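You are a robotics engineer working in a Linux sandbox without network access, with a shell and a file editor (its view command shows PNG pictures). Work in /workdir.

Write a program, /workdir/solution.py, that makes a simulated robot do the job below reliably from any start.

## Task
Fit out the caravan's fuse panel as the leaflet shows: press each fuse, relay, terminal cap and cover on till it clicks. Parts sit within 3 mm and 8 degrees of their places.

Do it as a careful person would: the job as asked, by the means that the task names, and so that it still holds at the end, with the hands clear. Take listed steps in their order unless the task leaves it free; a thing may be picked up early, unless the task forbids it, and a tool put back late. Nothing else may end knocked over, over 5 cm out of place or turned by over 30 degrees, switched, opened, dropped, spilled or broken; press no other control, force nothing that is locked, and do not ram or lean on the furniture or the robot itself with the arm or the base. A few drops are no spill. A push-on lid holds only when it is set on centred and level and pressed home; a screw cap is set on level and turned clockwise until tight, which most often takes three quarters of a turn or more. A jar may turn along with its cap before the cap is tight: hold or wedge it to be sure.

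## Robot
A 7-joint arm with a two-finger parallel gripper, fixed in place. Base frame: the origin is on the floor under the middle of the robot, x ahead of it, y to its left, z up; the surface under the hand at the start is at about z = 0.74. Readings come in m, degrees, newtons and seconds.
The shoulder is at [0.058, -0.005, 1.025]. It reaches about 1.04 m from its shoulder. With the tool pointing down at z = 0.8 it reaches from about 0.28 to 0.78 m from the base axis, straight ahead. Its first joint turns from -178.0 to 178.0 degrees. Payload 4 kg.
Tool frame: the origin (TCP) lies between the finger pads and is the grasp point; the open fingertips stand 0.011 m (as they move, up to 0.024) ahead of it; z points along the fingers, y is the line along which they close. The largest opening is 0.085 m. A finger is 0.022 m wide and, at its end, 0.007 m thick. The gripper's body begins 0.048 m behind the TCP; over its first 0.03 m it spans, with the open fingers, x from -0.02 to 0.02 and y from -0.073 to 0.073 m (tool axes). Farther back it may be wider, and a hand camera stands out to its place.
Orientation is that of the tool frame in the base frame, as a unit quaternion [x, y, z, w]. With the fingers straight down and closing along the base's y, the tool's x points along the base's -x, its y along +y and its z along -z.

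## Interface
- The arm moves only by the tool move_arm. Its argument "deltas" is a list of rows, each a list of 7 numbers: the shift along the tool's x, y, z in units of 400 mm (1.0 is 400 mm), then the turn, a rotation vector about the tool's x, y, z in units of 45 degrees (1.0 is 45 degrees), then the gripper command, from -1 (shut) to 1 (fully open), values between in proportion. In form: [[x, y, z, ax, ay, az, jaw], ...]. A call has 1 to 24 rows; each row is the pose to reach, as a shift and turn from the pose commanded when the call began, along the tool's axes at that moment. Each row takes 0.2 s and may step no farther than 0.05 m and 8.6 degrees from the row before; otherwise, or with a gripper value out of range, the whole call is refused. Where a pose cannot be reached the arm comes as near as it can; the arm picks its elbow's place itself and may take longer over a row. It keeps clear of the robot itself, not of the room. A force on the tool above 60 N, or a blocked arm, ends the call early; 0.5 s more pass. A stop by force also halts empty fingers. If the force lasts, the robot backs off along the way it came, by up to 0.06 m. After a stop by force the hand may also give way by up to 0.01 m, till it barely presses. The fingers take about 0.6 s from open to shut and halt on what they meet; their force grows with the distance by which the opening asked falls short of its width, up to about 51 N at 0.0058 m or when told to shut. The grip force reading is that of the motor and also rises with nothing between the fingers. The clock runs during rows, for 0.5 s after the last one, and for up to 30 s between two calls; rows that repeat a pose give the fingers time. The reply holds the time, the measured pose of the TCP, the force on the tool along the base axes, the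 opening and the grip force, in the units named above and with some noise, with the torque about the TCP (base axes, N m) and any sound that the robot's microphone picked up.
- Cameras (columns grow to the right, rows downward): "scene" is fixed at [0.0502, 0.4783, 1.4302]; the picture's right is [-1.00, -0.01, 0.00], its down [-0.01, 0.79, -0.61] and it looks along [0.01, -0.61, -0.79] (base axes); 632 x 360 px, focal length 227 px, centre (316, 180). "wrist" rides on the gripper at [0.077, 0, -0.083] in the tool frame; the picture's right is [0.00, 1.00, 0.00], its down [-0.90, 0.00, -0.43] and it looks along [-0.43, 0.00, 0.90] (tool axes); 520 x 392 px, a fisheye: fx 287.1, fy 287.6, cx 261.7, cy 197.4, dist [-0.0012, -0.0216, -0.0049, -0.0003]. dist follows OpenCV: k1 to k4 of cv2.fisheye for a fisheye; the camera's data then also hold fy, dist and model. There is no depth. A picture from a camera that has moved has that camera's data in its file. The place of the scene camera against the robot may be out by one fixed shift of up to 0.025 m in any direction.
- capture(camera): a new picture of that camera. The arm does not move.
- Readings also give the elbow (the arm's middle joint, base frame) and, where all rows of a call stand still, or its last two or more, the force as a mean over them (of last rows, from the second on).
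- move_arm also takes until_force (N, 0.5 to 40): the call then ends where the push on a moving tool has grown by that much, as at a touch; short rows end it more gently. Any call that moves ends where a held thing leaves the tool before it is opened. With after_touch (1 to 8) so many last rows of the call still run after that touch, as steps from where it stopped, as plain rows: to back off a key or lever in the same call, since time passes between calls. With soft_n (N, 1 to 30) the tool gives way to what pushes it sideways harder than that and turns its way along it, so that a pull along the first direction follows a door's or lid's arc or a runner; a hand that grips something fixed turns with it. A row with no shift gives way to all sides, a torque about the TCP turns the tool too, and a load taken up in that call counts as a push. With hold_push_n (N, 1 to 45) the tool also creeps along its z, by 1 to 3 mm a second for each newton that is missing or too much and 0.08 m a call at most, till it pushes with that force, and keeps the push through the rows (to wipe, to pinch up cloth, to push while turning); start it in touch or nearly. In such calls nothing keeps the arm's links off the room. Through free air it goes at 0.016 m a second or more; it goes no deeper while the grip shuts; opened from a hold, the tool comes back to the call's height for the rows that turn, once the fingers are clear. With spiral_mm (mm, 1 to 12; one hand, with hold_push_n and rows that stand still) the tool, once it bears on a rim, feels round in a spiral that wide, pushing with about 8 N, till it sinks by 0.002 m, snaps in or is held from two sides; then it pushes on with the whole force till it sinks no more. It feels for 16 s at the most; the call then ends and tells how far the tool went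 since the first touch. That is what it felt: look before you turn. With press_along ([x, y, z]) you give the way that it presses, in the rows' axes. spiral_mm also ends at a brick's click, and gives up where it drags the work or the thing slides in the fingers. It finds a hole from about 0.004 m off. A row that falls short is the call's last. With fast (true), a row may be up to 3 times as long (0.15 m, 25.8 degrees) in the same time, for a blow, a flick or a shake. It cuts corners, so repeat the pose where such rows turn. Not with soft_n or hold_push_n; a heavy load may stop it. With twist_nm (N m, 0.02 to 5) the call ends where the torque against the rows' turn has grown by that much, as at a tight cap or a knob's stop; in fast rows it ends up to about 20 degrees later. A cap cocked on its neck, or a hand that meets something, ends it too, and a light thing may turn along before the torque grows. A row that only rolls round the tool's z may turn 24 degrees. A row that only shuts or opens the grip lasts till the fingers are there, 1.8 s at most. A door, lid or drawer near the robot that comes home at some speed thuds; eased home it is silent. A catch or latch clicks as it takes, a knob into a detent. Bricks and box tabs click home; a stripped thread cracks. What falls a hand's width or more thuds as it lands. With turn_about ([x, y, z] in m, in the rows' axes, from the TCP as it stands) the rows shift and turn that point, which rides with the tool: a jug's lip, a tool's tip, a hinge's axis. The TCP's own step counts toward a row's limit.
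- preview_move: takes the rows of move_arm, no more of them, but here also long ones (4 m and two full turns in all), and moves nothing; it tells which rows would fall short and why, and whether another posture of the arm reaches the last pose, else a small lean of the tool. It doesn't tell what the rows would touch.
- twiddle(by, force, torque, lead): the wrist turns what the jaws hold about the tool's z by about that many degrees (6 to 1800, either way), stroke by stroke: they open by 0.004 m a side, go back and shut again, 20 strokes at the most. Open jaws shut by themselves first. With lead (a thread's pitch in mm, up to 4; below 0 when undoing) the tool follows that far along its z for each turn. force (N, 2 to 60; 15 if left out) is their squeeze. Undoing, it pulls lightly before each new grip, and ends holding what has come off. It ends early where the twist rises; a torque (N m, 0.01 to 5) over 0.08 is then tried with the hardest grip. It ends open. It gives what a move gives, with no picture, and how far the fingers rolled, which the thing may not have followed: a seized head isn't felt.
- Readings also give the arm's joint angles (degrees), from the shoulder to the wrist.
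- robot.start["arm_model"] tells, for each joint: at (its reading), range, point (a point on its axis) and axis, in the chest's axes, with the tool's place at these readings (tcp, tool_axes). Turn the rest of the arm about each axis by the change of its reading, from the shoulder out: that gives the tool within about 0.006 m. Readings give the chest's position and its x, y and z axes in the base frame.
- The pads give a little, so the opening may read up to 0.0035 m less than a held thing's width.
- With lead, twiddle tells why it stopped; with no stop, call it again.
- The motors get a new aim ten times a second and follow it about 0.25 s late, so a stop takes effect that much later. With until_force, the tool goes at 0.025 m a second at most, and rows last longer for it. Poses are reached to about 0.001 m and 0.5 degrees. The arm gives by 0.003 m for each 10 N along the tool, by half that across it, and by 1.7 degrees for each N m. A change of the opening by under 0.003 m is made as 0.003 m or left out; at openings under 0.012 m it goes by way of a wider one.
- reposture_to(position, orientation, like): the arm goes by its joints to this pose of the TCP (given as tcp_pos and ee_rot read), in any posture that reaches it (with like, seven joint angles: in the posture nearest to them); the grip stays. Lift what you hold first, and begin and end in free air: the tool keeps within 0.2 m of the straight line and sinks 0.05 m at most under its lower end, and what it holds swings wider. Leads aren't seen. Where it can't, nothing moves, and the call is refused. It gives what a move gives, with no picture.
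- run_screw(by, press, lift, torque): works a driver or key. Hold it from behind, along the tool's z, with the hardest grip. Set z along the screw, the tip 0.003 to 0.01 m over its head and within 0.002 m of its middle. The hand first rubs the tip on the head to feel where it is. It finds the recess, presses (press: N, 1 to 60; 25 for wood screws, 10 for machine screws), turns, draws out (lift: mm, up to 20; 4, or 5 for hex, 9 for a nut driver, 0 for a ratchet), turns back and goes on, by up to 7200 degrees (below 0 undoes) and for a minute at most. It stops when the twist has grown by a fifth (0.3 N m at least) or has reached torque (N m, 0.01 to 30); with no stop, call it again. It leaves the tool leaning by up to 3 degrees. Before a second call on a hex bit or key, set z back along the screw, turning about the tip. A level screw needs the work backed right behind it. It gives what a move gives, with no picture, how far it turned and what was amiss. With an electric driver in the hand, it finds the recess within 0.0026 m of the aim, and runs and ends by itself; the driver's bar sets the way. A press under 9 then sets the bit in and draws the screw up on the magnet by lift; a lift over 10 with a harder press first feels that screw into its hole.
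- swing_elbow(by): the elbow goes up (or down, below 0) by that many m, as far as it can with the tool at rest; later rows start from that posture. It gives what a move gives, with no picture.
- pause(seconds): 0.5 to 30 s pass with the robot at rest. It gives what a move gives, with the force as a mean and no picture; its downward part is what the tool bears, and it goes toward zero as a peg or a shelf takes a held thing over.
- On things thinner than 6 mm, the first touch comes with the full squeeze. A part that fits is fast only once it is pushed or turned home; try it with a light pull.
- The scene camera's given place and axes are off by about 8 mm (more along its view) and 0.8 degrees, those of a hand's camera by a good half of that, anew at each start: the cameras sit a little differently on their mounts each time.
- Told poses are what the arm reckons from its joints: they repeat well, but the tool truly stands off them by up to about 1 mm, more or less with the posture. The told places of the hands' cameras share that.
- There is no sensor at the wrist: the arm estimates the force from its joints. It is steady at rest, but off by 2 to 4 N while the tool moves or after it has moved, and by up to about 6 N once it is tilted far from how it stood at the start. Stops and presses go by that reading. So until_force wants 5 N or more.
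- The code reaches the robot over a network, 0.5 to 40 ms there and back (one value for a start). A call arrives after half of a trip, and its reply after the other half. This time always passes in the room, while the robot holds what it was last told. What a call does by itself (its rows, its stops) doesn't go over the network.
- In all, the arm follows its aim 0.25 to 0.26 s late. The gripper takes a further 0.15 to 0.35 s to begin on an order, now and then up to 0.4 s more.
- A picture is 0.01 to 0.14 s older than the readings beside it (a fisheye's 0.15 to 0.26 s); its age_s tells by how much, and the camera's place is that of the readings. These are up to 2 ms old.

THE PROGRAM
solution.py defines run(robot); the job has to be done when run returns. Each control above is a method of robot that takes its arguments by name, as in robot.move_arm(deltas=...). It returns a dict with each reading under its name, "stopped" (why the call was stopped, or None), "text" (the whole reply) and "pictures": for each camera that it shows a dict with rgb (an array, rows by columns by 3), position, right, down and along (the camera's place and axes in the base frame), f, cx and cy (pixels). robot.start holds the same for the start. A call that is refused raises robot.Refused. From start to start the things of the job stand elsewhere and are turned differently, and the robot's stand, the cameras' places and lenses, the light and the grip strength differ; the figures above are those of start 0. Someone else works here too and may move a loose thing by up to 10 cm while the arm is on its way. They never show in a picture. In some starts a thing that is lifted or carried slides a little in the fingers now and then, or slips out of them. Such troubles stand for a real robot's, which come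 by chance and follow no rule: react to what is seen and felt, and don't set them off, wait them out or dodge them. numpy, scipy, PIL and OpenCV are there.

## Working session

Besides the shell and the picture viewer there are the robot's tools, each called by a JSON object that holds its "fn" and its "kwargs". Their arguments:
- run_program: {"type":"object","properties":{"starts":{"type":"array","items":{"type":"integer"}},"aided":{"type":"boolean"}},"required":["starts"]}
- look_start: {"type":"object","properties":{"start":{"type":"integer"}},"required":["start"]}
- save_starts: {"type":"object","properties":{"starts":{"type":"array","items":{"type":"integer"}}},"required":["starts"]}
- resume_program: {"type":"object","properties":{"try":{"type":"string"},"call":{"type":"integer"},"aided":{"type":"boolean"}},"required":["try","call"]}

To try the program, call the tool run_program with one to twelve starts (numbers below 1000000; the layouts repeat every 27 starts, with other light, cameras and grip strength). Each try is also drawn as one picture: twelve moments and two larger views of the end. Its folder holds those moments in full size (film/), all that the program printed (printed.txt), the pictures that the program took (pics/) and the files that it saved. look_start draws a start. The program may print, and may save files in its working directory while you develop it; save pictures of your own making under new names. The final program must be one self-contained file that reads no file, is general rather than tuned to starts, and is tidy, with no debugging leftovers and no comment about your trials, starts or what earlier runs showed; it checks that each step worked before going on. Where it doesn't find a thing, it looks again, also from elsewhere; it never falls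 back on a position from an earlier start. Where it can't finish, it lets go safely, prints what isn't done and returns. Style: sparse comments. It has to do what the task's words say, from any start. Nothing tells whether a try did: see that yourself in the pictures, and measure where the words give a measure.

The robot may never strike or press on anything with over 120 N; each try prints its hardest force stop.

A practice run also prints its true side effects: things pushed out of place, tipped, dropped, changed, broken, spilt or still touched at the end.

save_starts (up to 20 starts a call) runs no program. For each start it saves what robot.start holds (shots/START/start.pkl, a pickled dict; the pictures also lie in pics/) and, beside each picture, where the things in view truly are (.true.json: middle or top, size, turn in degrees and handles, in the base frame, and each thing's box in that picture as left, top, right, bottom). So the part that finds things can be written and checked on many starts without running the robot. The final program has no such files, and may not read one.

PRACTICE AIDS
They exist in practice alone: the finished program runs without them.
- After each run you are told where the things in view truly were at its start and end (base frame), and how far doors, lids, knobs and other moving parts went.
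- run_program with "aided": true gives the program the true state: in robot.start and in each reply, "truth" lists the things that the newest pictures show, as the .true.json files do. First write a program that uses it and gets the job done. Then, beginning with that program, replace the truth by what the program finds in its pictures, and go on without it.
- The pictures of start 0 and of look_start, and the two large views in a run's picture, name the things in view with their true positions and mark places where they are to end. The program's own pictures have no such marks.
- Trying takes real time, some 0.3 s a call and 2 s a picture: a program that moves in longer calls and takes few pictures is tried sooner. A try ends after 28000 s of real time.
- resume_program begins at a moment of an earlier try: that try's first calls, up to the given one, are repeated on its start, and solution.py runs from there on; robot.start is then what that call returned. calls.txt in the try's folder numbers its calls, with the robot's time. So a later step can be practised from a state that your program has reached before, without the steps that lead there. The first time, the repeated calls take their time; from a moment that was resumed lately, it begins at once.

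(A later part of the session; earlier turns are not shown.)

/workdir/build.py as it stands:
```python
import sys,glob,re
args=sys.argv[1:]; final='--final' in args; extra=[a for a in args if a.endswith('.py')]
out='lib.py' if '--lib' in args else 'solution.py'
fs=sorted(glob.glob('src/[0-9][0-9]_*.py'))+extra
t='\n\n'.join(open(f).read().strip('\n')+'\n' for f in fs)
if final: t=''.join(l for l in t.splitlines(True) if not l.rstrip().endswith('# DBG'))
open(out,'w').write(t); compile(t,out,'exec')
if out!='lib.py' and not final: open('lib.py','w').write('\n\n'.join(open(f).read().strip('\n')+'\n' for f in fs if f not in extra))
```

{"fn": "run_program", "kwargs": {"starts": [126,127,128,129,130,131,132,133,134,135,136,137]}}

```text
start 126: the program ran to its end; ended at 931 s after 681 calls; force stops 0; side effects: none; picture: runs/043_start126/film.png
truly, at the start (base frame, m): red fuse middle [0.453, -0.292, 0.743], turned -69.0 degrees; orange fuse middle [0.627, 0.367, 0.743], turned 78.0 degrees; blue fuse middle [0.392, 0.146, 0.743], turned 25.0 degrees; red fuse middle [0.678, 0.157, 0.743], turned 59.0 degrees; yellow fuse middle [0.453, -0.356, 0.743], turned 71.0 degrees; blue fuse middle [0.681, -0.348, 0.743], turned -91.0 degrees; green fuse middle [0.817, 0.128, 0.743], turned 39.0 degrees; orange fuse middle [0.547, -0.462, 0.743], turned -97.0 degrees; yellow fuse middle [0.441, 0.263, 0.743], turned -154.0 degrees; red fuse middle [0.383, -0.461, 0.743], turned 76.0 degrees; black relay middle [0.694, -0.032, 0.748], turned 136.0 degrees; purple relay middle [0.358, -0.318, 0.748], turned 45.0 degrees; black relay middle [0.674, -0.196, 0.748], turned -14.0 degrees; red terminal cap middle [0.684, -0.107, 0.751], turned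 170.0 degrees; black terminal cap middle [0.388, -0.382, 0.751], turned -74.0 degrees; fuse cover middle [0.61, 0.242, 0.752], turned -83.0 degrees
truly, at the end (base frame, m): red fuse middle [0.579, -0.02, 0.779], turned -90.0 degrees; orange fuse middle [0.58, 0.032, 0.779], turned -90.0 degrees; blue fuse middle [0.58, 0.006, 0.779], turned -90.0 degrees; red fuse middle [0.58, 0.058, 0.778], turned -90.0 degrees; yellow fuse middle [0.579, -0.046, 0.779], turned -90.0 degrees; blue fuse middle [0.52, 0.058, 0.778], turned -90.0 degrees; green fuse middle [0.52, 0.032, 0.779], turned -90.0 degrees; orange fuse middle [0.52, 0.006, 0.778], turned -90.0 degrees; yellow fuse middle [0.52, -0.02, 0.778], turned -90.0 degrees; red fuse middle [0.52, -0.046, 0.779], turned -90.0 degrees; black relay middle [0.506, -0.102, 0.787], turned -90.0 degrees; purple relay middle [0.55, -0.103, 0.787], turned -90.0 degrees; black relay middle [0.594, -0.102, 0.787], turned -90.0 degrees; red terminal cap middle [0.58, -0.158, 0.779], turned 155.0 degrees; black terminal cap middle [0.52, -0.158, 0.779], turned -54.0 degrees; fuse cover middle [0.58, 0.006, 0.781], turned -90.0 degrees
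green fuse in place 2 of the front row: the fingers did not close on it squarely
Every part has clicked home.

start 127: the program ran to its end; ended at 925 s after 694 calls; force stops 0; side effects: none; picture: runs/043_start127/film.png
truly, at the start (base frame, m): red fuse middle [0.438, -0.282, 0.743], turned 124.0 degrees; orange fuse middle [0.329, 0.006, 0.743], turned -162.0 degrees; blue fuse middle [0.6, 0.198, 0.743], turned 22.0 degrees; red fuse middle [0.436, 0.038, 0.743], turned -2.0 degrees; yellow fuse middle [0.473, -0.353, 0.743], turned -138.0 degrees; blue fuse middle [0.68, -0.012, 0.743], turned 58.0 degrees; green fuse middle [0.598, 0.269, 0.743], turned -94.0 degrees; orange fuse middle [0.702, -0.426, 0.743], turned -8.0 degrees; red fuse middle [0.672, -0.305, 0.743], turned 70.0 degrees; black relay middle [0.696, -0.19, 0.748], turned -174.0 degrees; purple relay middle [0.41, -0.157, 0.748], turned 114.0 degrees; black relay middle [0.697, -0.241, 0.748], turned -167.0 degrees; red terminal cap middle [0.738, -0.405, 0.751], turned -24.0 degrees; black terminal cap middle [0.394, -0.268, 0.751], turned -80.0 degrees; fuse cover middle [0.528, 0.401, 0.752], turned -176.0 degrees; fuse cover middle [0.816, 0.315, 0.752], turned -63.0 degrees
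truly, at the end (base frame, m): red fuse middle [0.58, -0.02, 0.779], turned -90.0 degrees; orange fuse middle [0.58, 0.032, 0.778], turned -90.0 degrees; blue fuse middle [0.52, 0.058, 0.779], turned -90.0 degrees; red fuse middle [0.58, 0.058, 0.778], turned -90.0 degrees; yellow fuse middle [0.52, -0.02, 0.779], turned -90.0 degrees; blue fuse middle [0.58, 0.006, 0.778], turned -90.0 degrees; green fuse middle [0.52, 0.032, 0.778], turned -90.0 degrees; orange fuse middle [0.52, 0.006, 0.778], turned -90.0 degrees; yellow fuse middle [0.58, -0.046, 0.778], turned -90.0 degrees; red fuse middle [0.52, -0.046, 0.778], turned -90.0 degrees; black relay middle [0.594, -0.102, 0.787], turned -90.0 degrees; purple relay middle [0.55, -0.102, 0.787], turned -90.0 degrees; black relay middle [0.506, -0.102, 0.787], turned -90.0 degrees; red terminal cap middle [0.58, -0.158, 0.779], turned -62.0 degrees; black terminal cap middle [0.52, -0.158, 0.779], turned -75.0 degrees; fuse cover middle [0.52, 0.006, 0.781], turned 90.0 degrees
Every part has clicked home.

start 128: the program ran to its end; ended at 979 s after 731 calls; force stops 0; side effects: none; picture: runs/043_start128/film.png
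truly, at the start (base frame, m): red fuse middle [0.485, -0.414, 0.743], turned 34.0 degrees; orange fuse middle [0.615, 0.147, 0.743], turned 35.0 degrees; blue fuse middle [0.434, -0.004, 0.743], turned 79.0 degrees; red fuse middle [0.424, 0.245, 0.743], turned 150.0 degrees; yellow fuse middle [0.683, -0.159, 0.743], turned 170.0 degrees; blue fuse middle [0.682, -0.237, 0.743], turned -9.0 degrees; green fuse middle [0.647, 0.042, 0.743], turned 40.0 degrees; orange fuse middle [0.419, -0.291, 0.743], turned -160.0 degrees; yellow fuse middle [0.651, -0.072, 0.743], turned 138.0 degrees; red fuse middle [0.679, -0.025, 0.743], turned -159.0 degrees; black relay middle [0.671, -0.548, 0.748], turned 59.0 degrees; purple relay middle [0.424, -0.358, 0.748], turned -107.0 degrees; black relay middle [0.593, -0.233, 0.748], turned 91.0 degrees; red terminal cap middle [0.44, -0.554, 0.751], turned 174.0 degrees; black terminal cap middle [0.686, -0.374, 0.751], turned -66.0 degrees; fuse cover middle [0.677, 0.205, 0.752], turned 91.0 degrees
truly, at the end (base frame, m): red fuse middle [0.52, -0.046, 0.778], turned -90.0 degrees; orange fuse middle [0.58, 0.032, 0.779], turned -90.0 degrees; blue fuse middle [0.58, 0.006, 0.779], turned -90.0 degrees; red fuse middle [0.58, -0.02, 0.779], turned -90.0 degrees; yellow fuse middle [0.52, -0.02, 0.778], turned -90.0 degrees; blue fuse middle [0.52, 0.058, 0.778], turned -90.0 degrees; green fuse middle [0.52, 0.032, 0.779], turned -90.0 degrees; orange fuse middle [0.52, 0.006, 0.779], turned -90.0 degrees; yellow fuse middle [0.58, -0.046, 0.78], turned -90.0 degrees; red fuse middle [0.58, 0.058, 0.778], turned -90.0 degrees; black relay middle [0.506, -0.102, 0.787], turned -90.0 degrees; purple relay middle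 [0.55, -0.102, 0.787], turned -90.0 degrees; black relay middle [0.594, -0.102, 0.787], turned -90.0 degrees; red terminal cap middle [0.58, -0.158, 0.779], turned -153.0 degrees; black terminal cap middle [0.52, -0.158, 0.779], turned -75.0 degrees; fuse cover middle [0.58, 0.006, 0.781], turned 90.0 degrees
Every part has clicked home.

start 129: the program ran to its end; ended at 905 s after 671 calls; force stops 0; side effects: none; picture: runs/043_start129/film.png
truly, at the start (base frame, m): red fuse middle [0.705, -0.325, 0.743], turned 61.0 degrees; orange fuse middle [0.47, 0.394, 0.743], turned 86.0 degrees; blue fuse middle [0.662, 0.105, 0.743], turned 75.0 degrees; red fuse middle [0.69, 0.162, 0.743], turned -128.0 degrees; yellow fuse middle [0.781, -0.346, 0.743], turned -178.0 degrees; blue fuse middle [0.37, -0.074, 0.743], turned -60.0 degrees; green fuse middle [0.459, 0.161, 0.743], turned -57.0 degrees; yellow fuse middle [0.396, 0.148, 0.743], turned -109.0 degrees; red fuse middle [0.635, -0.357, 0.743], turned 0.0 degrees; black relay middle [0.671, -0.268, 0.748], turned -13.0 degrees; purple relay middle [0.589, -0.237, 0.752], turned 173.0 degrees; black relay middle [0.436, -0.039, 0.748], turned -19.0 degrees; red terminal cap middle [0.553, -0.428, 0.751], turned 96.0 degrees; black terminal cap middle [0.584, -0.504, 0.751], turned -12.0 degrees; fuse cover middle [0.664, 0.356, 0.752], turned -101.0 degrees; fuse cover middle [0.313, 0.34, 0.752], turned 113.0 degrees
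truly, at the end (base frame, m): red fuse middle [0.58, 0.03, 0.778], turned -90.0 degrees; orange fuse middle [0.52, 0.056, 0.779], turned -90.0 degrees; blue fuse middle [0.58, 0.056, 0.778], turned -90.0 degrees; red fuse middle [0.58, 0.108, 0.779], turned -90.0 degrees; yellow fuse middle [0.52, 0.03, 0.778], turned -90.0 degrees; blue fuse middle [0.52, 0.108, 0.778], turned -90.0 degrees; green fuse middle [0.52, 0.082, 0.778], turned -90.0 degrees; orange fuse middle [0.58, 0.082, 0.779], turned -90.0 degrees; yellow fuse middle [0.58, 0.004, 0.779], turned -90.0 degrees; red fuse middle [0.52, 0.004, 0.779], turned -90.0 degrees; black relay middle [0.506, -0.052, 0.787], turned -90.0 degrees; purple relay middle [0.55, -0.052, 0.787], turned -90.0 degrees; black relay middle [0.594, -0.051, 0.787], turned -90.0 degrees; red terminal cap middle [0.58, -0.108, 0.779], turned 105.0 degrees; black terminal cap middle [0.52, -0.108, 0.779], turned -4.0 degrees; fuse cover middle [0.58, 0.056, 0.781], turned -90.0 degrees
Every part has clicked home.

start 130: the program ran to its end; ended at 1033 s after 789 calls; force stops 1, the hardest at 60 N; side effects: none; picture: runs/043_start130/film.png
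truly, at the start (base frame, m): red fuse middle [0.391, -0.125, 0.743], turned 159.0 degrees; orange fuse middle [0.45, -0.154, 0.743], turned 15.0 degrees; blue fuse middle [0.333, 0.18, 0.743], turned 48.0 degrees; red fuse middle [0.68, 0.336, 0.743], turned -3.0 degrees; yellow fuse middle [0.674, -0.533, 0.743], turned -126.0 degrees; blue fuse middle [0.701, -0.267, 0.743], turned -13.0 degrees; green fuse middle [0.692, 0.194, 0.743], turned -159.0 degrees; orange fuse middle [0.46, -0.098, 0.743], turned 178.0 degrees; yellow fuse middle [0.445, 0.137, 0.743], turned 99.0 degrees; red fuse middle [0.325, -0.291, 0.743], turned -3.0 degrees; black relay middle [0.619, -0.456, 0.748], turned 7.0 degrees; purple relay middle [0.364, -0.187, 0.748], turned 105.0 degrees; black relay middle [0.685, -0.15, 0.748], turned 84.0 degrees; red terminal cap middle [0.54, -0.477, 0.751], turned -11.0 degrees; black terminal cap middle [0.647, -0.204, 0.751], turned -110.0 degrees; fuse cover middle [0.429, 0.031, 0.752], turned -98.0 degrees
truly, at the end (base frame, m): red fuse middle [0.58, 0.058, 0.778], turned -90.0 degrees; orange fuse middle [0.52, 0.006, 0.778], turned -90.0 degrees; blue fuse middle [0.52, 0.058, 0.778], turned -90.0 degrees; red fuse middle [0.58, -0.02, 0.778], turned -90.0 degrees; yellow fuse middle [0.52, -0.02, 0.778], turned -90.0 degrees; blue fuse middle [0.58, 0.006, 0.778], turned -90.0 degrees; green fuse middle [0.52, 0.032, 0.779], turned -90.0 degrees; orange fuse middle [0.58, 0.032, 0.778], turned -90.0 degrees; yellow fuse middle [0.58, -0.046, 0.779], turned -90.0 degrees; red fuse middle [0.52, -0.046, 0.78], turned -90.0 degrees; black relay middle [0.506, -0.102, 0.787], turned -90.0 degrees; purple relay middle [0.55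, -0.102, 0.787], turned -90.0 degrees; black relay middle [0.594, -0.102, 0.787], turned -90.0 degrees; red terminal cap middle [0.58, -0.158, 0.779], turned 7.0 degrees; black terminal cap middle [0.52, -0.158, 0.779], turned -119.0 degrees; fuse cover middle [0.58, 0.006, 0.781], turned -90.0 degrees
yellow fuse in place 4 of the front row: the fingers did not close on it squarely
yellow fuse in place 4 of the front row: the fingers did not close on it squarely
yellow fuse in place 4 of the front row: the fingers did not close on it squarely
yellow fuse in place 4 of the front row: the part slipped out of the fingers
Every part has clicked home.

start 131: the program ran to its end; ended at 960 s after 744 calls; force stops 0; side effects: none; picture: runs/043_start131/film.png
truly, at the start (base frame, m): red fuse middle [0.668, 0.021, 0.743], turned -51.0 degrees; orange fuse middle [0.507, 0.263, 0.743], turned -120.0 degrees; blue fuse middle [0.714, 0.127, 0.743], turned 85.0 degrees; red fuse middle [0.619, 0.391, 0.743], turned 80.0 degrees; blue fuse middle [0.715, 0.076, 0.743], turned 53.0 degrees; green fuse middle [0.648, 0.422, 0.743], turned -14.0 degrees; orange fuse middle [0.496, 0.056, 0.743], turned -138.0 degrees; yellow fuse middle [0.496, 0.563, 0.743], turned -178.0 degrees; red fuse middle [0.742, -0.267, 0.743], turned -117.0 degrees; black relay middle [0.503, -0.21, 0.748], turned -92.0 degrees; purple relay middle [0.601, -0.237, 0.748], turned -158.0 degrees; black relay middle [0.517, 0.01, 0.748], turned -135.0 degrees; red terminal cap middle [0.531, -0.289, 0.751], turned 33.0 degrees; black terminal cap middle [0.428, 0.047, 0.751], turned -53.0 degrees; fuse cover middle [0.456, 0.197, 0.752], turned 83.0 degrees; fuse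 cover middle [0.752, 0.587, 0.752], turned -87.0 degrees
truly, at the end (base frame, m): red fuse middle [0.63, 0.23, 0.779], turned -90.0 degrees; orange fuse middle [0.63, 0.282, 0.779], turned -90.0 degrees; blue fuse middle [0.63, 0.256, 0.779], turned -90.0 degrees; red fuse middle [0.63, 0.308, 0.778], turned -90.0 degrees; yellow fuse middle [0.63, 0.204, 0.778], turned -90.0 degrees; blue fuse middle [0.57, 0.308, 0.778], turned -90.0 degrees; green fuse middle [0.57, 0.282, 0.779], turned -90.0 degrees; orange fuse middle [0.57, 0.256, 0.778], turned -90.0 degrees; yellow fuse middle [0.57, 0.23, 0.779], turned -90.0 degrees; red fuse middle [0.57, 0.204, 0.779], turned -90.0 degrees; black relay middle [0.556, 0.148, 0.787], turned -90.0 degrees; purple relay middle [0.6, 0.148, 0.787], turned -90.0 degrees; black relay middle [0.644, 0.148, 0.787], turned -90.0 degrees; red terminal cap middle [0.63, 0.092, 0.779], turned 27.0 degrees; black terminal cap middle [0.57, 0.092, 0.779], turned -95.0 degrees; fuse cover middle [0.63, 0.256, 0.781], turned 90.0 degrees
Every part has clicked home.

start 132: the program ran to its end; ended at 1294 s after 930 calls; force stops 0; side effects: none; picture: runs/043_start132/film.png
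truly, at the start (base frame, m): red fuse middle [0.77, -0.201, 0.743], turned 159.0 degrees; orange fuse middle [0.71, 0.26, 0.743], turned -154.0 degrees; blue fuse middle [0.69, 0.315, 0.743], turned 151.0 degrees; red fuse middle [0.692, 0.433, 0.743], turned 127.0 degrees; yellow fuse middle [0.408, 0.049, 0.743], turned -160.0 degrees; blue fuse middle [0.558, -0.094, 0.743], turned -157.0 degrees; green fuse middle [0.473, 0.484, 0.743], turned 24.0 degrees; orange fuse middle [0.407, -0.003, 0.743], turned 40.0 degrees; yellow fuse middle [0.462, 0.169, 0.743], turned -12.0 degrees; black relay middle [0.452, -0.053, 0.748], turned -85.0 degrees; purple relay middle [0.579, -0.017, 0.748], turned -87.0 degrees; black relay middle [0.686, -0.05, 0.748], turned 35.0 degrees; red terminal cap middle [0.672, -0.245, 0.751], turned -38.0 degrees; black terminal cap middle [0.342, -0.147, 0.751], turned -153.0 degrees; fuse cover middle [0.395, 0.293, 0.752], turned 103.0 degrees; fuse cover middle [0.629, 0.461, 0.752], turned -86.0 degrees
truly, at the end (base frame, m): red fuse middle [0.52, 0.154, 0.779], turned -90.0 degrees; orange fuse middle [0.58, 0.232, 0.779], turned -90.0 degrees; blue fuse middle [0.58, 0.206, 0.778], turned 90.0 degrees; red fuse middle [0.58, 0.18, 0.778], turned -90.0 degrees; yellow fuse middle [0.52, 0.18, 0.779], turned -90.0 degrees; blue fuse middle [0.52, 0.258, 0.778], turned -90.0 degrees; green fuse middle [0.52, 0.232, 0.778], turned -90.0 degrees; orange fuse middle [0.519, 0.206, 0.779], turned -90.0 degrees; yellow fuse middle [0.58, 0.154, 0.779], turned -90.0 degrees; red fuse middle [0.58, 0.258, 0.778], turned -90.0 degrees; black relay middle [0.506, 0.098, 0.787], turned -90.0 degrees; purple relay middle [0.55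, 0.098, 0.787], turned -90.0 degrees; black relay middle [0.594, 0.098, 0.787], turned -90.0 degrees; red terminal cap middle [0.58, 0.042, 0.779], turned -45.0 degrees; black terminal cap middle [0.52, 0.042, 0.779], turned -153.0 degrees; fuse cover middle [0.58, 0.206, 0.781], turned 90.0 degrees
blue fuse in place 3 of the back row: it did not click
blue fuse in place 3 of the back row: it did not click
blue fuse in place 3 of the back row: the fingers did not close on it squarely
blue fuse in place 3 of the back row: it did not click
blue fuse in place 3 of the back row: it did not click
blue fuse in place 3 of the back row: it did not click
blue fuse in place 3 of the back row: the arm did not get through
Every part has clicked home.

start 133: the program ran to its end; ended at 1257 s after 943 calls; force stops 0; side effects: none; picture: runs/043_start133/film.png
truly, at the start (base frame, m): red fuse middle [0.651, -0.013, 0.743], turned 56.0 degrees; orange fuse middle [0.464, 0.249, 0.743], turned 69.0 degrees; blue fuse middle [0.653, 0.078, 0.743], turned 160.0 degrees; red fuse middle [0.651, 0.165, 0.743], turned 132.0 degrees; yellow fuse middle [0.676, -0.078, 0.743], turned -29.0 degrees; green fuse middle [0.538, 0.459, 0.743], turned -69.0 degrees; orange fuse middle [0.649, -0.131, 0.743], turned -12.0 degrees; yellow fuse middle [0.404, 0.117, 0.743], turned 109.0 degrees; red fuse middle [0.678, 0.035, 0.743], turned 14.0 degrees; black relay middle [0.376, -0.15, 0.748], turned -168.0 degrees; purple relay middle [0.668, -0.364, 0.748], turned -18.0 degrees; black relay middle [0.736, -0.291, 0.748], turned -43.0 degrees; red terminal cap middle [0.472, -0.326, 0.751], turned 149.0 degrees; black terminal cap middle [0.711, -0.414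, 0.751], turned -150.0 degrees; fuse cover middle [0.594, 0.336, 0.752], turned -74.0 degrees; fuse cover middle [0.701, 0.339, 0.752], turned -90.0 degrees
truly, at the end (base frame, m): red fuse middle [0.52, 0.054, 0.779], turned -90.0 degrees; orange fuse middle [0.58, 0.132, 0.778], turned 90.0 degrees; blue fuse middle [0.58, 0.106, 0.779], turned -90.0 degrees; red fuse middle [0.58, 0.158, 0.778], turned 90.0 degrees; yellow fuse middle [0.58, 0.054, 0.778], turned -90.0 degrees; blue fuse middle [0.52, 0.158, 0.779], turned -90.0 degrees; green fuse middle [0.52, 0.132, 0.778], turned 90.0 degrees; orange fuse middle [0.52, 0.106, 0.779], turned -90.0 degrees; yellow fuse middle [0.52, 0.08, 0.778], turned -90.0 degrees; red fuse middle [0.58, 0.08, 0.779], turned -90.0 degrees; black relay middle [0.594, -0.002, 0.787], turned -90.0 degrees; purple relay middle [0.55, -0.002, 0.787], turned -90.0 degrees; black relay middle [0.506, -0.002, 0.787], turned -90.0 degrees; red terminal cap middle [0.58, -0.058, 0.779], turned 152.0 degrees; black terminal cap middle [0.52, -0.058, 0.779], turned 76.0 degrees; fuse cover middle [0.58, 0.106, 0.781], turned -90.0 degrees
red fuse in place 1 of the back row: it did not click
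orange fuse in place 2 of the back row: it did not click
green fuse in place 2 of the front row: the part slipped out of the fingers
black terminal cap: the part slipped out of the fingers
black terminal cap: it did not click
Every part has clicked home.

start 134: the program ran to its end; ended at 923 s after 692 calls; force stops 0; side effects: none; picture: runs/043_start134/film.png
truly, at the start (base frame, m): red fuse middle [0.201, -0.528, 0.743], turned 67.0 degrees; orange fuse middle [0.563, -0.482, 0.743], turned -58.0 degrees; red fuse middle [0.595, -0.293, 0.743], turned 6.0 degrees; yellow fuse middle [0.358, -0.662, 0.743], turned -66.0 degrees; blue fuse middle [0.297, -0.729, 0.743], turned -130.0 degrees; green fuse middle [0.303, -0.33, 0.743], turned 129.0 degrees; orange fuse middle [0.246, -0.358, 0.743], turned 62.0 degrees; yellow fuse middle [0.809, -0.234, 0.743], turned 6.0 degrees; red fuse middle [0.125, -0.455, 0.743], turned -35.0 degrees; black relay middle [0.103, -0.748, 0.748], turned -3.0 degrees; purple relay middle [0.257, -0.503, 0.748], turned 151.0 degrees; black relay middle [0.476, -0.585, 0.748], turned -141.0 degrees; red terminal cap middle [-0.004, -0.717, 0.751], turned 150.0 degrees; black terminal cap middle [0.405, -0.742, 0.751], turned 73.0 degrees; fuse cover middle [0.55, -0.117, 0.752], turned -166.0 degrees; fuse cover middle [0.739, -0.277, 0.752], turned 112.0 degrees
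truly, at the end (base frame, m): red fuse middle [0.466, -0.424, 0.779], turned -135.0 degrees; orange fuse middle [0.503, -0.387, 0.778], turned -135.0 degrees; blue fuse middle [0.485, -0.406, 0.779], turned -135.0 degrees; red fuse middle [0.522, -0.369, 0.778], turned -135.0 degrees; yellow fuse middle [0.448, -0.442, 0.78], turned -135.0 degrees; blue fuse middle [0.479, -0.327, 0.779], turned -135.0 degrees; green fuse middle [0.461, -0.345, 0.778], turned -135.0 degrees; orange fuse middle [0.442, -0.363, 0.778], turned -135.0 degrees; yellow fuse middle [0.424, -0.382, 0.779], turned -135.0 degrees; red fuse middle [0.406, -0.4, 0.779], turned -135.0 degrees; black relay middle [0.356, -0.43, 0.787], turned -135.0 degrees; purple relay middle [0.387, -0.461, 0.787], turned -135.0 degrees; black relay middle [0.418, -0.492, 0.787], turned -135.0 degrees; red terminal cap middle [0.369, -0.522, 0.779], turned 163.0 degrees; black terminal cap middle [0.327, -0.479, 0.779], turned -26.0 degrees; fuse cover middle [0.443, -0.364, 0.781], turned 45.0 degrees
Every part has clicked home.

start 135: the program ran to its end; ended at 943 s after 736 calls; force stops 0; side effects: none; picture: runs/043_start135/film.png
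truly, at the start (base frame, m): red fuse middle [0.688, -0.188, 0.743], turned -164.0 degrees; orange fuse middle [0.693, 0.157, 0.743], turned -31.0 degrees; blue fuse middle [0.599, 0.294, 0.743], turned -170.0 degrees; red fuse middle [0.653, 0.106, 0.743], turned -177.0 degrees; yellow fuse middle [0.745, -0.314, 0.743], turned -52.0 degrees; blue fuse middle [0.557, -0.43, 0.743], turned 55.0 degrees; green fuse middle [0.495, 0.427, 0.743], turned 151.0 degrees; orange fuse middle [0.661, -0.479, 0.743], turned -16.0 degrees; yellow fuse middle [0.427, 0.044, 0.743], turned -107.0 degrees; red fuse middle [0.466, -0.292, 0.743], turned 98.0 degrees; black relay middle [0.581, -0.173, 0.748], turned 75.0 degrees; purple relay middle [0.667, -0.235, 0.748], turned 174.0 degrees; black relay middle [0.632, -0.152, 0.748], turned -103.0 degrees; red terminal cap middle [0.676, -0.128, 0.751], turned 165.0 degrees; black terminal cap middle [0.718, -0.451, 0.751], turned 107.0 degrees; fuse cover middle [0.666, -0.016, 0.752], turned 78.0 degrees
truly, at the end (base frame, m): red fuse middle [0.58, 0.03, 0.778], turned -90.0 degrees; orange fuse middle [0.58, 0.082, 0.779], turned -90.0 degrees; blue fuse middle [0.58, 0.056, 0.778], turned -90.0 degrees; yellow fuse middle [0.52, 0.03, 0.779], turned -90.0 degrees; blue fuse middle [0.52, 0.108, 0.778], turned -90.0 degrees; green fuse middle [0.52, 0.082, 0.779], turned -90.0 degrees; orange fuse middle [0.52, 0.056, 0.778], turned -90.0 degrees; yellow fuse middle [0.58, 0.004, 0.778], turned -90.0 degrees; red fuse middle [0.52, 0.004, 0.779], turned -90.0 degrees; black relay middle [0.506, -0.052, 0.787], turned -90.0 degrees; purple relay middle [0.55, -0.052, 0.787], turned -90.0 degrees; black relay middle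 [0.594, -0.052, 0.787], turned -90.0 degrees; red terminal cap middle [0.58, -0.108, 0.779], turned 155.0 degrees; black terminal cap middle [0.52, -0.108, 0.779], turned 93.0 degrees; fuse cover middle [0.58, 0.056, 0.781], turned 90.0 degrees; fuse cover middle [0.52, 0.056, 0.781], turned -90.0 degrees
Every part has clicked home.

start 136: the program ran to its end; ended at 990 s after 749 calls; force stops 0; side effects: none; picture: runs/043_start136/film.png
truly, at the start (base frame, m): red fuse middle [0.287, -0.338, 0.743], turned 101.0 degrees; orange fuse middle [0.622, -0.431, 0.743], turned -43.0 degrees; blue fuse middle [0.543, -0.466, 0.743], turned -52.0 degrees; yellow fuse middle [0.262, -0.866, 0.743], turned -122.0 degrees; blue fuse middle [0.22, -0.683, 0.743], turned 125.0 degrees; orange fuse middle [0.512, -0.54, 0.743], turned 64.0 degrees; yellow fuse middle [0.752, -0.166, 0.743], turned 67.0 degrees; red fuse middle [0.357, -0.552, 0.743], turned -128.0 degrees; black relay middle [0.366, -0.776, 0.748], turned 102.0 degrees; purple relay middle [0.252, -0.447, 0.748], turned 114.0 degrees; black relay middle [0.442, -0.572, 0.748], turned -2.0 degrees; red terminal cap middle [0.196, -0.722, 0.751], turned -65.0 degrees; black terminal cap middle [0.2, -0.389, 0.751], turned -44.0 degrees; fuse cover middle [0.776, -0.275, 0.752], turned 48.0 degrees; fuse cover middle [0.679, -0.277, 0.752], turned -136.0 degrees; fuse holder middle [0.24, -0.573, 0.746], turned -135.0 degrees
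truly, at the end (base frame, m): red fuse middle [0.441, -0.365, 0.778], turned -135.0 degrees; orange fuse middle [0.539, -0.352, 0.778], turned -135.0 degrees; blue fuse middle [0.521, -0.371, 0.778], turned -135.0 degrees; red fuse middle [0.557, -0.334, 0.778], turned -135.0 degrees; yellow fuse middle [0.46, -0.347, 0.779], turned -135.0 degrees; blue fuse middle [0.515, -0.291, 0.779], turned -135.0 degrees; green fuse middle [0.497, -0.31, 0.78], turned -135.0 degrees; orange fuse middle [0.478, -0.328, 0.779], turned -135.0 degrees; yellow fuse middle [0.483, -0.407, 0.779], turned -135.0 degrees; red fuse middle [0.502, -0.389, 0.778], turned -135.0 degrees; black relay middle [0.392, -0.394, 0.787], turned -135.0 degrees; purple relay middle [0.423, -0.425, 0.787], turned -135.0 degrees; black relay middle [0.454, -0.456, 0.787], turned -135.0 degrees; red terminal cap middle [0.404, -0.486, 0.779], turned -59.0 degrees; black terminal cap middle [0.362, -0.444, 0.779], turned -59.0 degrees; fuse cover middle [0.478, -0.328, 0.781], turned 45.0 degrees
Every part has clicked home.

start 137: the program ran to its end; ended at 940 s after 736 calls; force stops 0; side effects: none; picture: runs/043_start137/film.png
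truly, at the start (base frame, m): red fuse middle [0.282, -0.379, 0.743], turned 42.0 degrees; orange fuse middle [0.684, -0.294, 0.743], turned -6.0 degrees; blue fuse middle [0.642, -0.08, 0.743], turned 91.0 degrees; red fuse middle [0.58, -0.208, 0.743], turned -7.0 degrees; yellow fuse middle [0.375, -0.332, 0.743], turned 112.0 degrees; blue fuse middle [0.43, -0.528, 0.743], turned 140.0 degrees; green fuse middle [0.746, -0.037, 0.743], turned 101.0 degrees; orange fuse middle [0.317, -0.424, 0.743], turned 127.0 degrees; yellow fuse middle [0.601, -0.408, 0.743], turned -47.0 degrees; red fuse middle [0.403, -0.278, 0.743], turned -58.0 degrees; black relay middle [0.224, -0.441, 0.748], turned 12.0 degrees; purple relay middle [0.438, -0.677, 0.748], turned 91.0 degrees; black relay middle [0.345, -0.709, 0.748], turned 82.0 degrees; red terminal cap middle [0.259, -0.65, 0.751], turned -12.0 degrees; black terminal cap middle [0.117, -0.603, 0.751], turned 169.0 degrees; fuse cover middle [0.722, -0.193, 0.752], turned -152.0 degrees
truly, at the end (base frame, m): red fuse middle [0.476, -0.33, 0.779], turned -135.0 degrees; orange fuse middle [0.574, -0.317, 0.779], turned -135.0 degrees; blue fuse middle [0.55, -0.256, 0.778], turned -135.0 degrees; red fuse middle [0.592, -0.298, 0.778], turned -135.0 degrees; yellow fuse middle [0.495, -0.311, 0.778], turned -135.0 degrees; blue fuse middle [0.556, -0.335, 0.778], turned -135.0 degrees; green fuse middle [0.532, -0.275, 0.778], turned -135.0 degrees; orange fuse middle [0.513, -0.293, 0.778], turned -135.0 degrees; yellow fuse middle [0.519, -0.372, 0.778], turned -135.0 degrees; red fuse middle [0.537, -0.354, 0.778], turned -135.0 degrees; black relay middle [0.489, -0.422, 0.787], turned -135.0 degrees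; purple relay middle [0.458, -0.39, 0.787], turned -135.0 degrees; black relay middle [0.427, -0.359, 0.787], turned -135.0 degrees; red terminal cap middle [0.44, -0.451, 0.779], turned -1.0 degrees; black terminal cap middle [0.397, -0.409, 0.779], turned -179.0 degrees; fuse cover middle [0.556, -0.335, 0.781], turned -135.0 degrees
Every part has clicked home.
```

```bash
cd /workdir && md5sum solution.py final_043.py runs/043_start126/solution.py && ls runs/043_start130/pics | tail -3 && python3 - <<'E'
import cv2,numpy as np
ims=[]
for s in range(126,138):
    im=cv2.imread(f'runs/043_start{s}/film.png')[600:1000,780:1140].copy()
    cv2.putText(im,str(s),(6,390),0,0.9,(255,255,255),2); ims.append(im)
cv2.imwrite('v/a.png',np.vstack([np.hstack(ims[r:r+4]) for r in range(0,12,4)]))
E
head -3 runs/043_start130/calls.txt | cut -c1-200; grep -n -iE "60|stop" runs/043_start130/calls.txt | grep -iE "stop|force" | grep -v "until_force" | head -5 | cut -c1-220; cat runs/043_start130/printed.txt
```

```text
f866a87575d0f2e0a55c405b4b528cb2  solution.py
f866a87575d0f2e0a55c405b4b528cb2  final_043.py
f866a87575d0f2e0a55c405b4b528cb2  runs/043_start126/solution.py
824_wrist.png
826_wrist.json
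826_wrist.png
1 9.5 s reposture_to
2 9.8 s capture
3 11.5 s move_arm
yellow fuse in place 4 of the front row: the fingers did not close on it squarely
yellow fuse in place 4 of the front row: the fingers did not close on it squarely
yellow fuse in place 4 of the front row: the fingers did not close on it squarely
yellow fuse in place 4 of the front row: the part slipped out of the fingers
Every part has clicked home.
```

View /workdir/v/a.png

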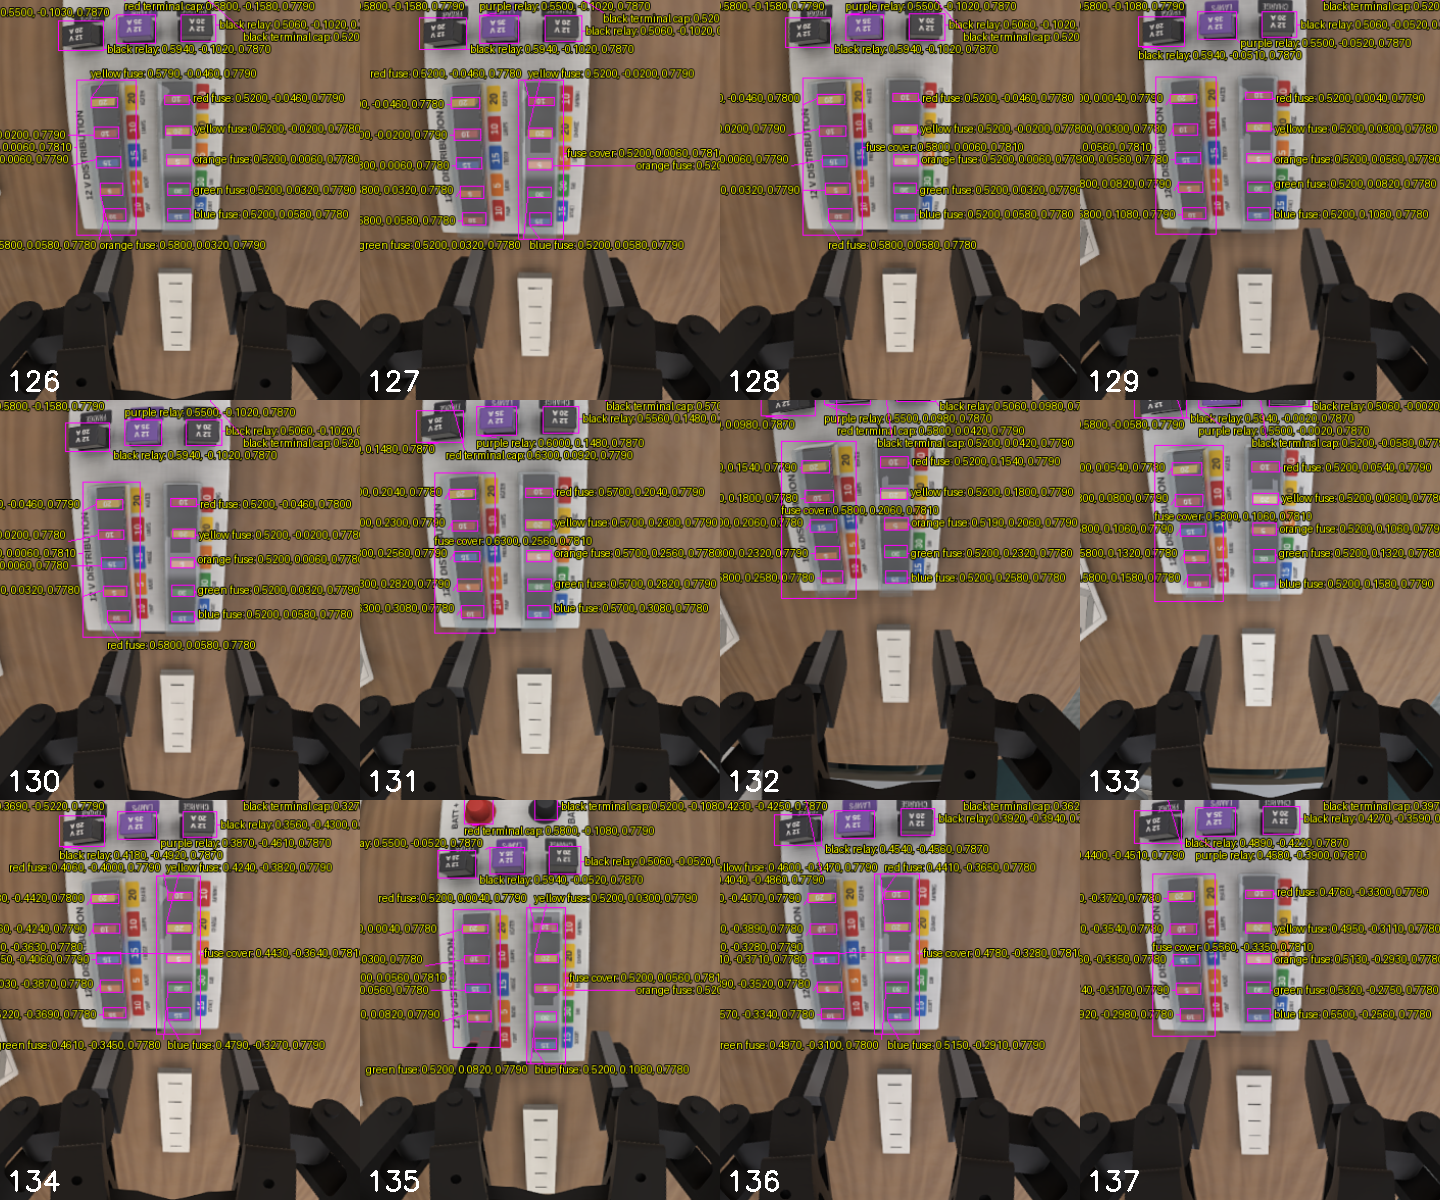

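```bash
cd /workdir && ls runs/043_start135/pics/*wrist.png | sort -V | tail -14 | xargs -n1 basename | tr '\n' ' '; tail -60 runs/043_start135/calls.txt | grep capture | tr '\n' ';'; python3 - <<'E'
import cv2,numpy as np,glob,re
fs=sorted(glob.glob('runs/043_start135/pics/*wrist.png'),key=lambda f:int(re.findall(r'(\d+)_wrist',f)[0]))
end=cv2.resize(cv2.imread('runs/043_start135/film.png')[760:920,820:1060],None,fx=2.45,fy=2.45,interpolation=cv2.INTER_CUBIC)[:392,:520]
ims=[end]+[cv2.imread(f) for f in fs[-8:]]
for im,f in zip(ims,['end']+fs[-8:]): cv2.putText(im,f.split('/')[-1],(6,24),0,0.7,(255,255,255),2)
cv2.imwrite('v/a.png',np.vstack([np.hstack(ims[r:r+3]) for r in range(0,9,3)]))
E
```

```text
664_wrist.png 666_wrist.png 668_wrist.png 688_wrist.png 690_wrist.png 692_wrist.png 725_wrist.png 727_wrist.png 743_wrist.png 745_wrist.png 750_wrist.png 769_wrist.png 771_wrist.png 774_wrist.png 690 888.1 s capture;692 889.4 s capture;696 895.0 s capture;715 917.0 s capture;717 918.4 s capture;720 921.1 s capture;
```

View /workdir/v/a.png

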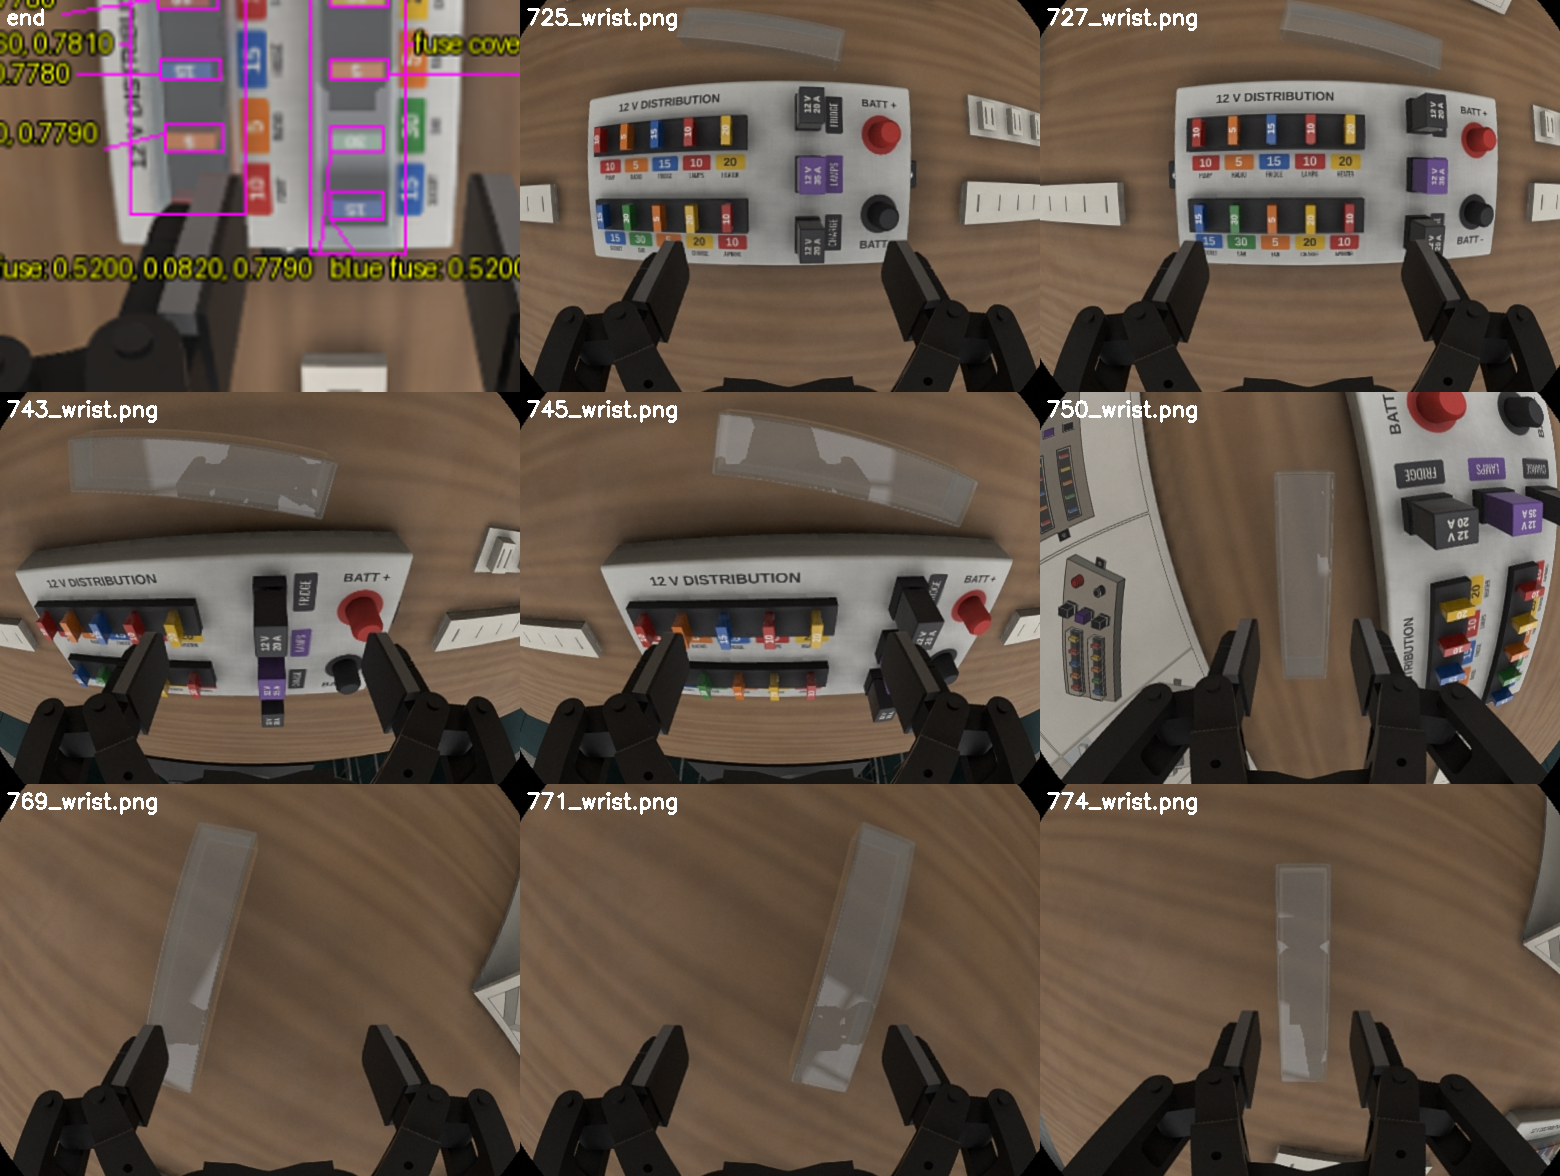

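```bash
cd /workdir
python3 build.py && grep -c DBG solution.py
```

```text
27
```

{"fn": "run_program", "kwargs": {"starts": [130,132,133], "aided": true}}

```text
start 130: the program ran to its end; ended at 1034 s after 791 calls; force stops 0; side effects: none; picture: runs/044_start130/film.png
truly, at the start (base frame, m): red fuse middle [0.391, -0.125, 0.743], turned 159.0 degrees; orange fuse middle [0.45, -0.154, 0.743], turned 15.0 degrees; blue fuse middle [0.333, 0.18, 0.743], turned 48.0 degrees; red fuse middle [0.68, 0.336, 0.743], turned -3.0 degrees; yellow fuse middle [0.674, -0.533, 0.743], turned -126.0 degrees; blue fuse middle [0.701, -0.267, 0.743], turned -13.0 degrees; green fuse middle [0.692, 0.194, 0.743], turned -159.0 degrees; orange fuse middle [0.46, -0.098, 0.743], turned 178.0 degrees; yellow fuse middle [0.445, 0.137, 0.743], turned 99.0 degrees; red fuse middle [0.325, -0.291, 0.743], turned -3.0 degrees; black relay middle [0.619, -0.456, 0.748], turned 7.0 degrees; purple relay middle [0.364, -0.187, 0.748], turned 105.0 degrees; black relay middle [0.685, -0.15, 0.748], turned 84.0 degrees; red terminal cap middle [0.54, -0.477, 0.751], turned -11.0 degrees; black terminal cap middle [0.647, -0.204, 0.751], turned -110.0 degrees; fuse cover middle [0.429, 0.031, 0.752], turned -98.0 degrees
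truly, at the end (base frame, m): red fuse middle [0.58, 0.058, 0.778], turned -90.0 degrees; orange fuse middle [0.52, 0.006, 0.778], turned -90.0 degrees; blue fuse middle [0.52, 0.058, 0.779], turned -90.0 degrees; red fuse middle [0.58, -0.02, 0.778], turned -90.0 degrees; yellow fuse middle [0.52, -0.02, 0.78], turned -90.0 degrees; blue fuse middle [0.58, 0.006, 0.778], turned -90.0 degrees; green fuse middle [0.52, 0.032, 0.779], turned -90.0 degrees; orange fuse middle [0.58, 0.032, 0.778], turned -90.0 degrees; yellow fuse middle [0.58, -0.046, 0.779], turned -90.0 degrees; red fuse middle [0.52, -0.046, 0.78], turned -90.0 degrees; black relay middle [0.506, -0.102, 0.787], turned -90.0 degrees; purple relay middle [0.55, -0.102, 0.787], turned -90.0 degrees; black relay middle [0.594, -0.102, 0.787], turned -90.0 degrees; red terminal cap middle [0.58, -0.158, 0.779], turned -7.0 degrees; black terminal cap middle [0.52, -0.158, 0.779], turned -121.0 degrees; fuse cover middle [0.58, 0.006, 0.781], turned -90.0 degrees
yellow fuse in place 4 of the front row: the fingers did not close on it squarely
yellow fuse in place 4 of the front row: the fingers did not close on it squarely
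yellow fuse in place 4 of the front row: the fingers did not close on it squarely
Every part has clicked home.

start 132: the program ran to its end; ended at 1060 s after 776 calls; force stops 0; side effects: none; picture: runs/044_start132/film.png
truly, at the start (base frame, m): red fuse middle [0.77, -0.201, 0.743], turned 159.0 degrees; orange fuse middle [0.71, 0.26, 0.743], turned -154.0 degrees; blue fuse middle [0.69, 0.315, 0.743], turned 151.0 degrees; red fuse middle [0.692, 0.433, 0.743], turned 127.0 degrees; yellow fuse middle [0.408, 0.049, 0.743], turned -160.0 degrees; blue fuse middle [0.558, -0.094, 0.743], turned -157.0 degrees; green fuse middle [0.473, 0.484, 0.743], turned 24.0 degrees; orange fuse middle [0.407, -0.003, 0.743], turned 40.0 degrees; yellow fuse middle [0.462, 0.169, 0.743], turned -12.0 degrees; black relay middle [0.452, -0.053, 0.748], turned -85.0 degrees; purple relay middle [0.579, -0.017, 0.748], turned -87.0 degrees; black relay middle [0.686, -0.05, 0.748], turned 35.0 degrees; red terminal cap middle [0.672, -0.245, 0.751], turned -38.0 degrees; black terminal cap middle [0.342, -0.147, 0.751], turned -153.0 degrees; fuse cover middle [0.395, 0.293, 0.752], turned 103.0 degrees; fuse cover middle [0.629, 0.461, 0.752], turned -86.0 degrees
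truly, at the end (base frame, m): red fuse middle [0.52, 0.154, 0.778], turned -90.0 degrees; orange fuse middle [0.58, 0.232, 0.779], turned -90.0 degrees; blue fuse middle [0.58, 0.206, 0.778], turned 90.0 degrees; red fuse middle [0.58, 0.18, 0.778], turned -90.0 degrees; yellow fuse middle [0.52, 0.18, 0.779], turned -90.0 degrees; blue fuse middle [0.52, 0.258, 0.778], turned -90.0 degrees; green fuse middle [0.52, 0.232, 0.778], turned -90.0 degrees; orange fuse middle [0.519, 0.206, 0.779], turned -90.0 degrees; yellow fuse middle [0.58, 0.154, 0.779], turned -90.0 degrees; red fuse middle [0.58, 0.258, 0.778], turned -90.0 degrees; black relay middle [0.506, 0.098, 0.787], turned -90.0 degrees; purple relay middle [0.55, 0.098, 0.787], turned -90.0 degrees; black relay middle [0.594, 0.098, 0.787], turned -90.0 degrees; red terminal cap middle [0.58, 0.042, 0.779], turned -48.0 degrees; black terminal cap middle [0.52, 0.042, 0.779], turned -162.0 degrees; fuse cover middle [0.58, 0.206, 0.781], turned 90.0 degrees
blue fuse in place 3 of the back row: the fingers did not close on it squarely
blue fuse in place 3 of the back row: it did not click
Every part has clicked home.

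start 133: the program ran to its end; ended at 1182 s after 896 calls; force stops 1, the hardest at 60 N; side effects: none; picture: runs/044_start133/film.png
truly, at the start (base frame, m): red fuse middle [0.651, -0.013, 0.743], turned 56.0 degrees; orange fuse middle [0.464, 0.249, 0.743], turned 69.0 degrees; blue fuse middle [0.653, 0.078, 0.743], turned 160.0 degrees; red fuse middle [0.651, 0.165, 0.743], turned 132.0 degrees; yellow fuse middle [0.676, -0.078, 0.743], turned -29.0 degrees; green fuse middle [0.538, 0.459, 0.743], turned -69.0 degrees; orange fuse middle [0.649, -0.131, 0.743], turned -12.0 degrees; yellow fuse middle [0.404, 0.117, 0.743], turned 109.0 degrees; red fuse middle [0.678, 0.035, 0.743], turned 14.0 degrees; black relay middle [0.376, -0.15, 0.748], turned -168.0 degrees; purple relay middle [0.668, -0.364, 0.748], turned -18.0 degrees; black relay middle [0.736, -0.291, 0.748], turned -43.0 degrees; red terminal cap middle [0.472, -0.326, 0.751], turned 149.0 degrees; black terminal cap middle [0.711, -0.414, 0.751], turned -150.0 degrees; fuse cover middle [0.594, 0.336, 0.752], turned -74.0 degrees; fuse cover middle [0.701, 0.339, 0.752], turned -90.0 degrees
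truly, at the end (base frame, m): red fuse middle [0.52, 0.054, 0.778], turned -90.0 degrees; orange fuse middle [0.58, 0.132, 0.779], turned -90.0 degrees; blue fuse middle [0.58, 0.106, 0.779], turned 90.0 degrees; red fuse middle [0.58, 0.158, 0.779], turned -90.0 degrees; yellow fuse middle [0.52, 0.08, 0.778], turned -90.0 degrees; blue fuse middle [0.52, 0.158, 0.779], turned -90.0 degrees; green fuse middle [0.52, 0.132, 0.779], turned -90.0 degrees; orange fuse middle [0.52, 0.106, 0.779], turned -90.0 degrees; yellow fuse middle [0.58, 0.054, 0.778], turned -90.0 degrees; red fuse middle [0.58, 0.08, 0.779], turned 90.0 degrees; black relay middle [0.594, -0.002, 0.787], turned -90.0 degrees; purple relay middle [0.55, -0.002, 0.787], turned 90.0 degrees; black relay middle [0.506, -0.002, 0.787], turned -90.0 degrees; red terminal cap middle [0.58, -0.058, 0.779], turned 156.0 degrees; black terminal cap middle [0.52, -0.058, 0.779], turned 164.0 degrees; fuse cover middle [0.58, 0.106, 0.781], turned -90.0 degrees
blue fuse in place 3 of the back row: it did not click
red fuse in place 4 of the back row: the part slipped out of the fingers
purple relay in socket 2: it did not click
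Every part has clicked home.
```

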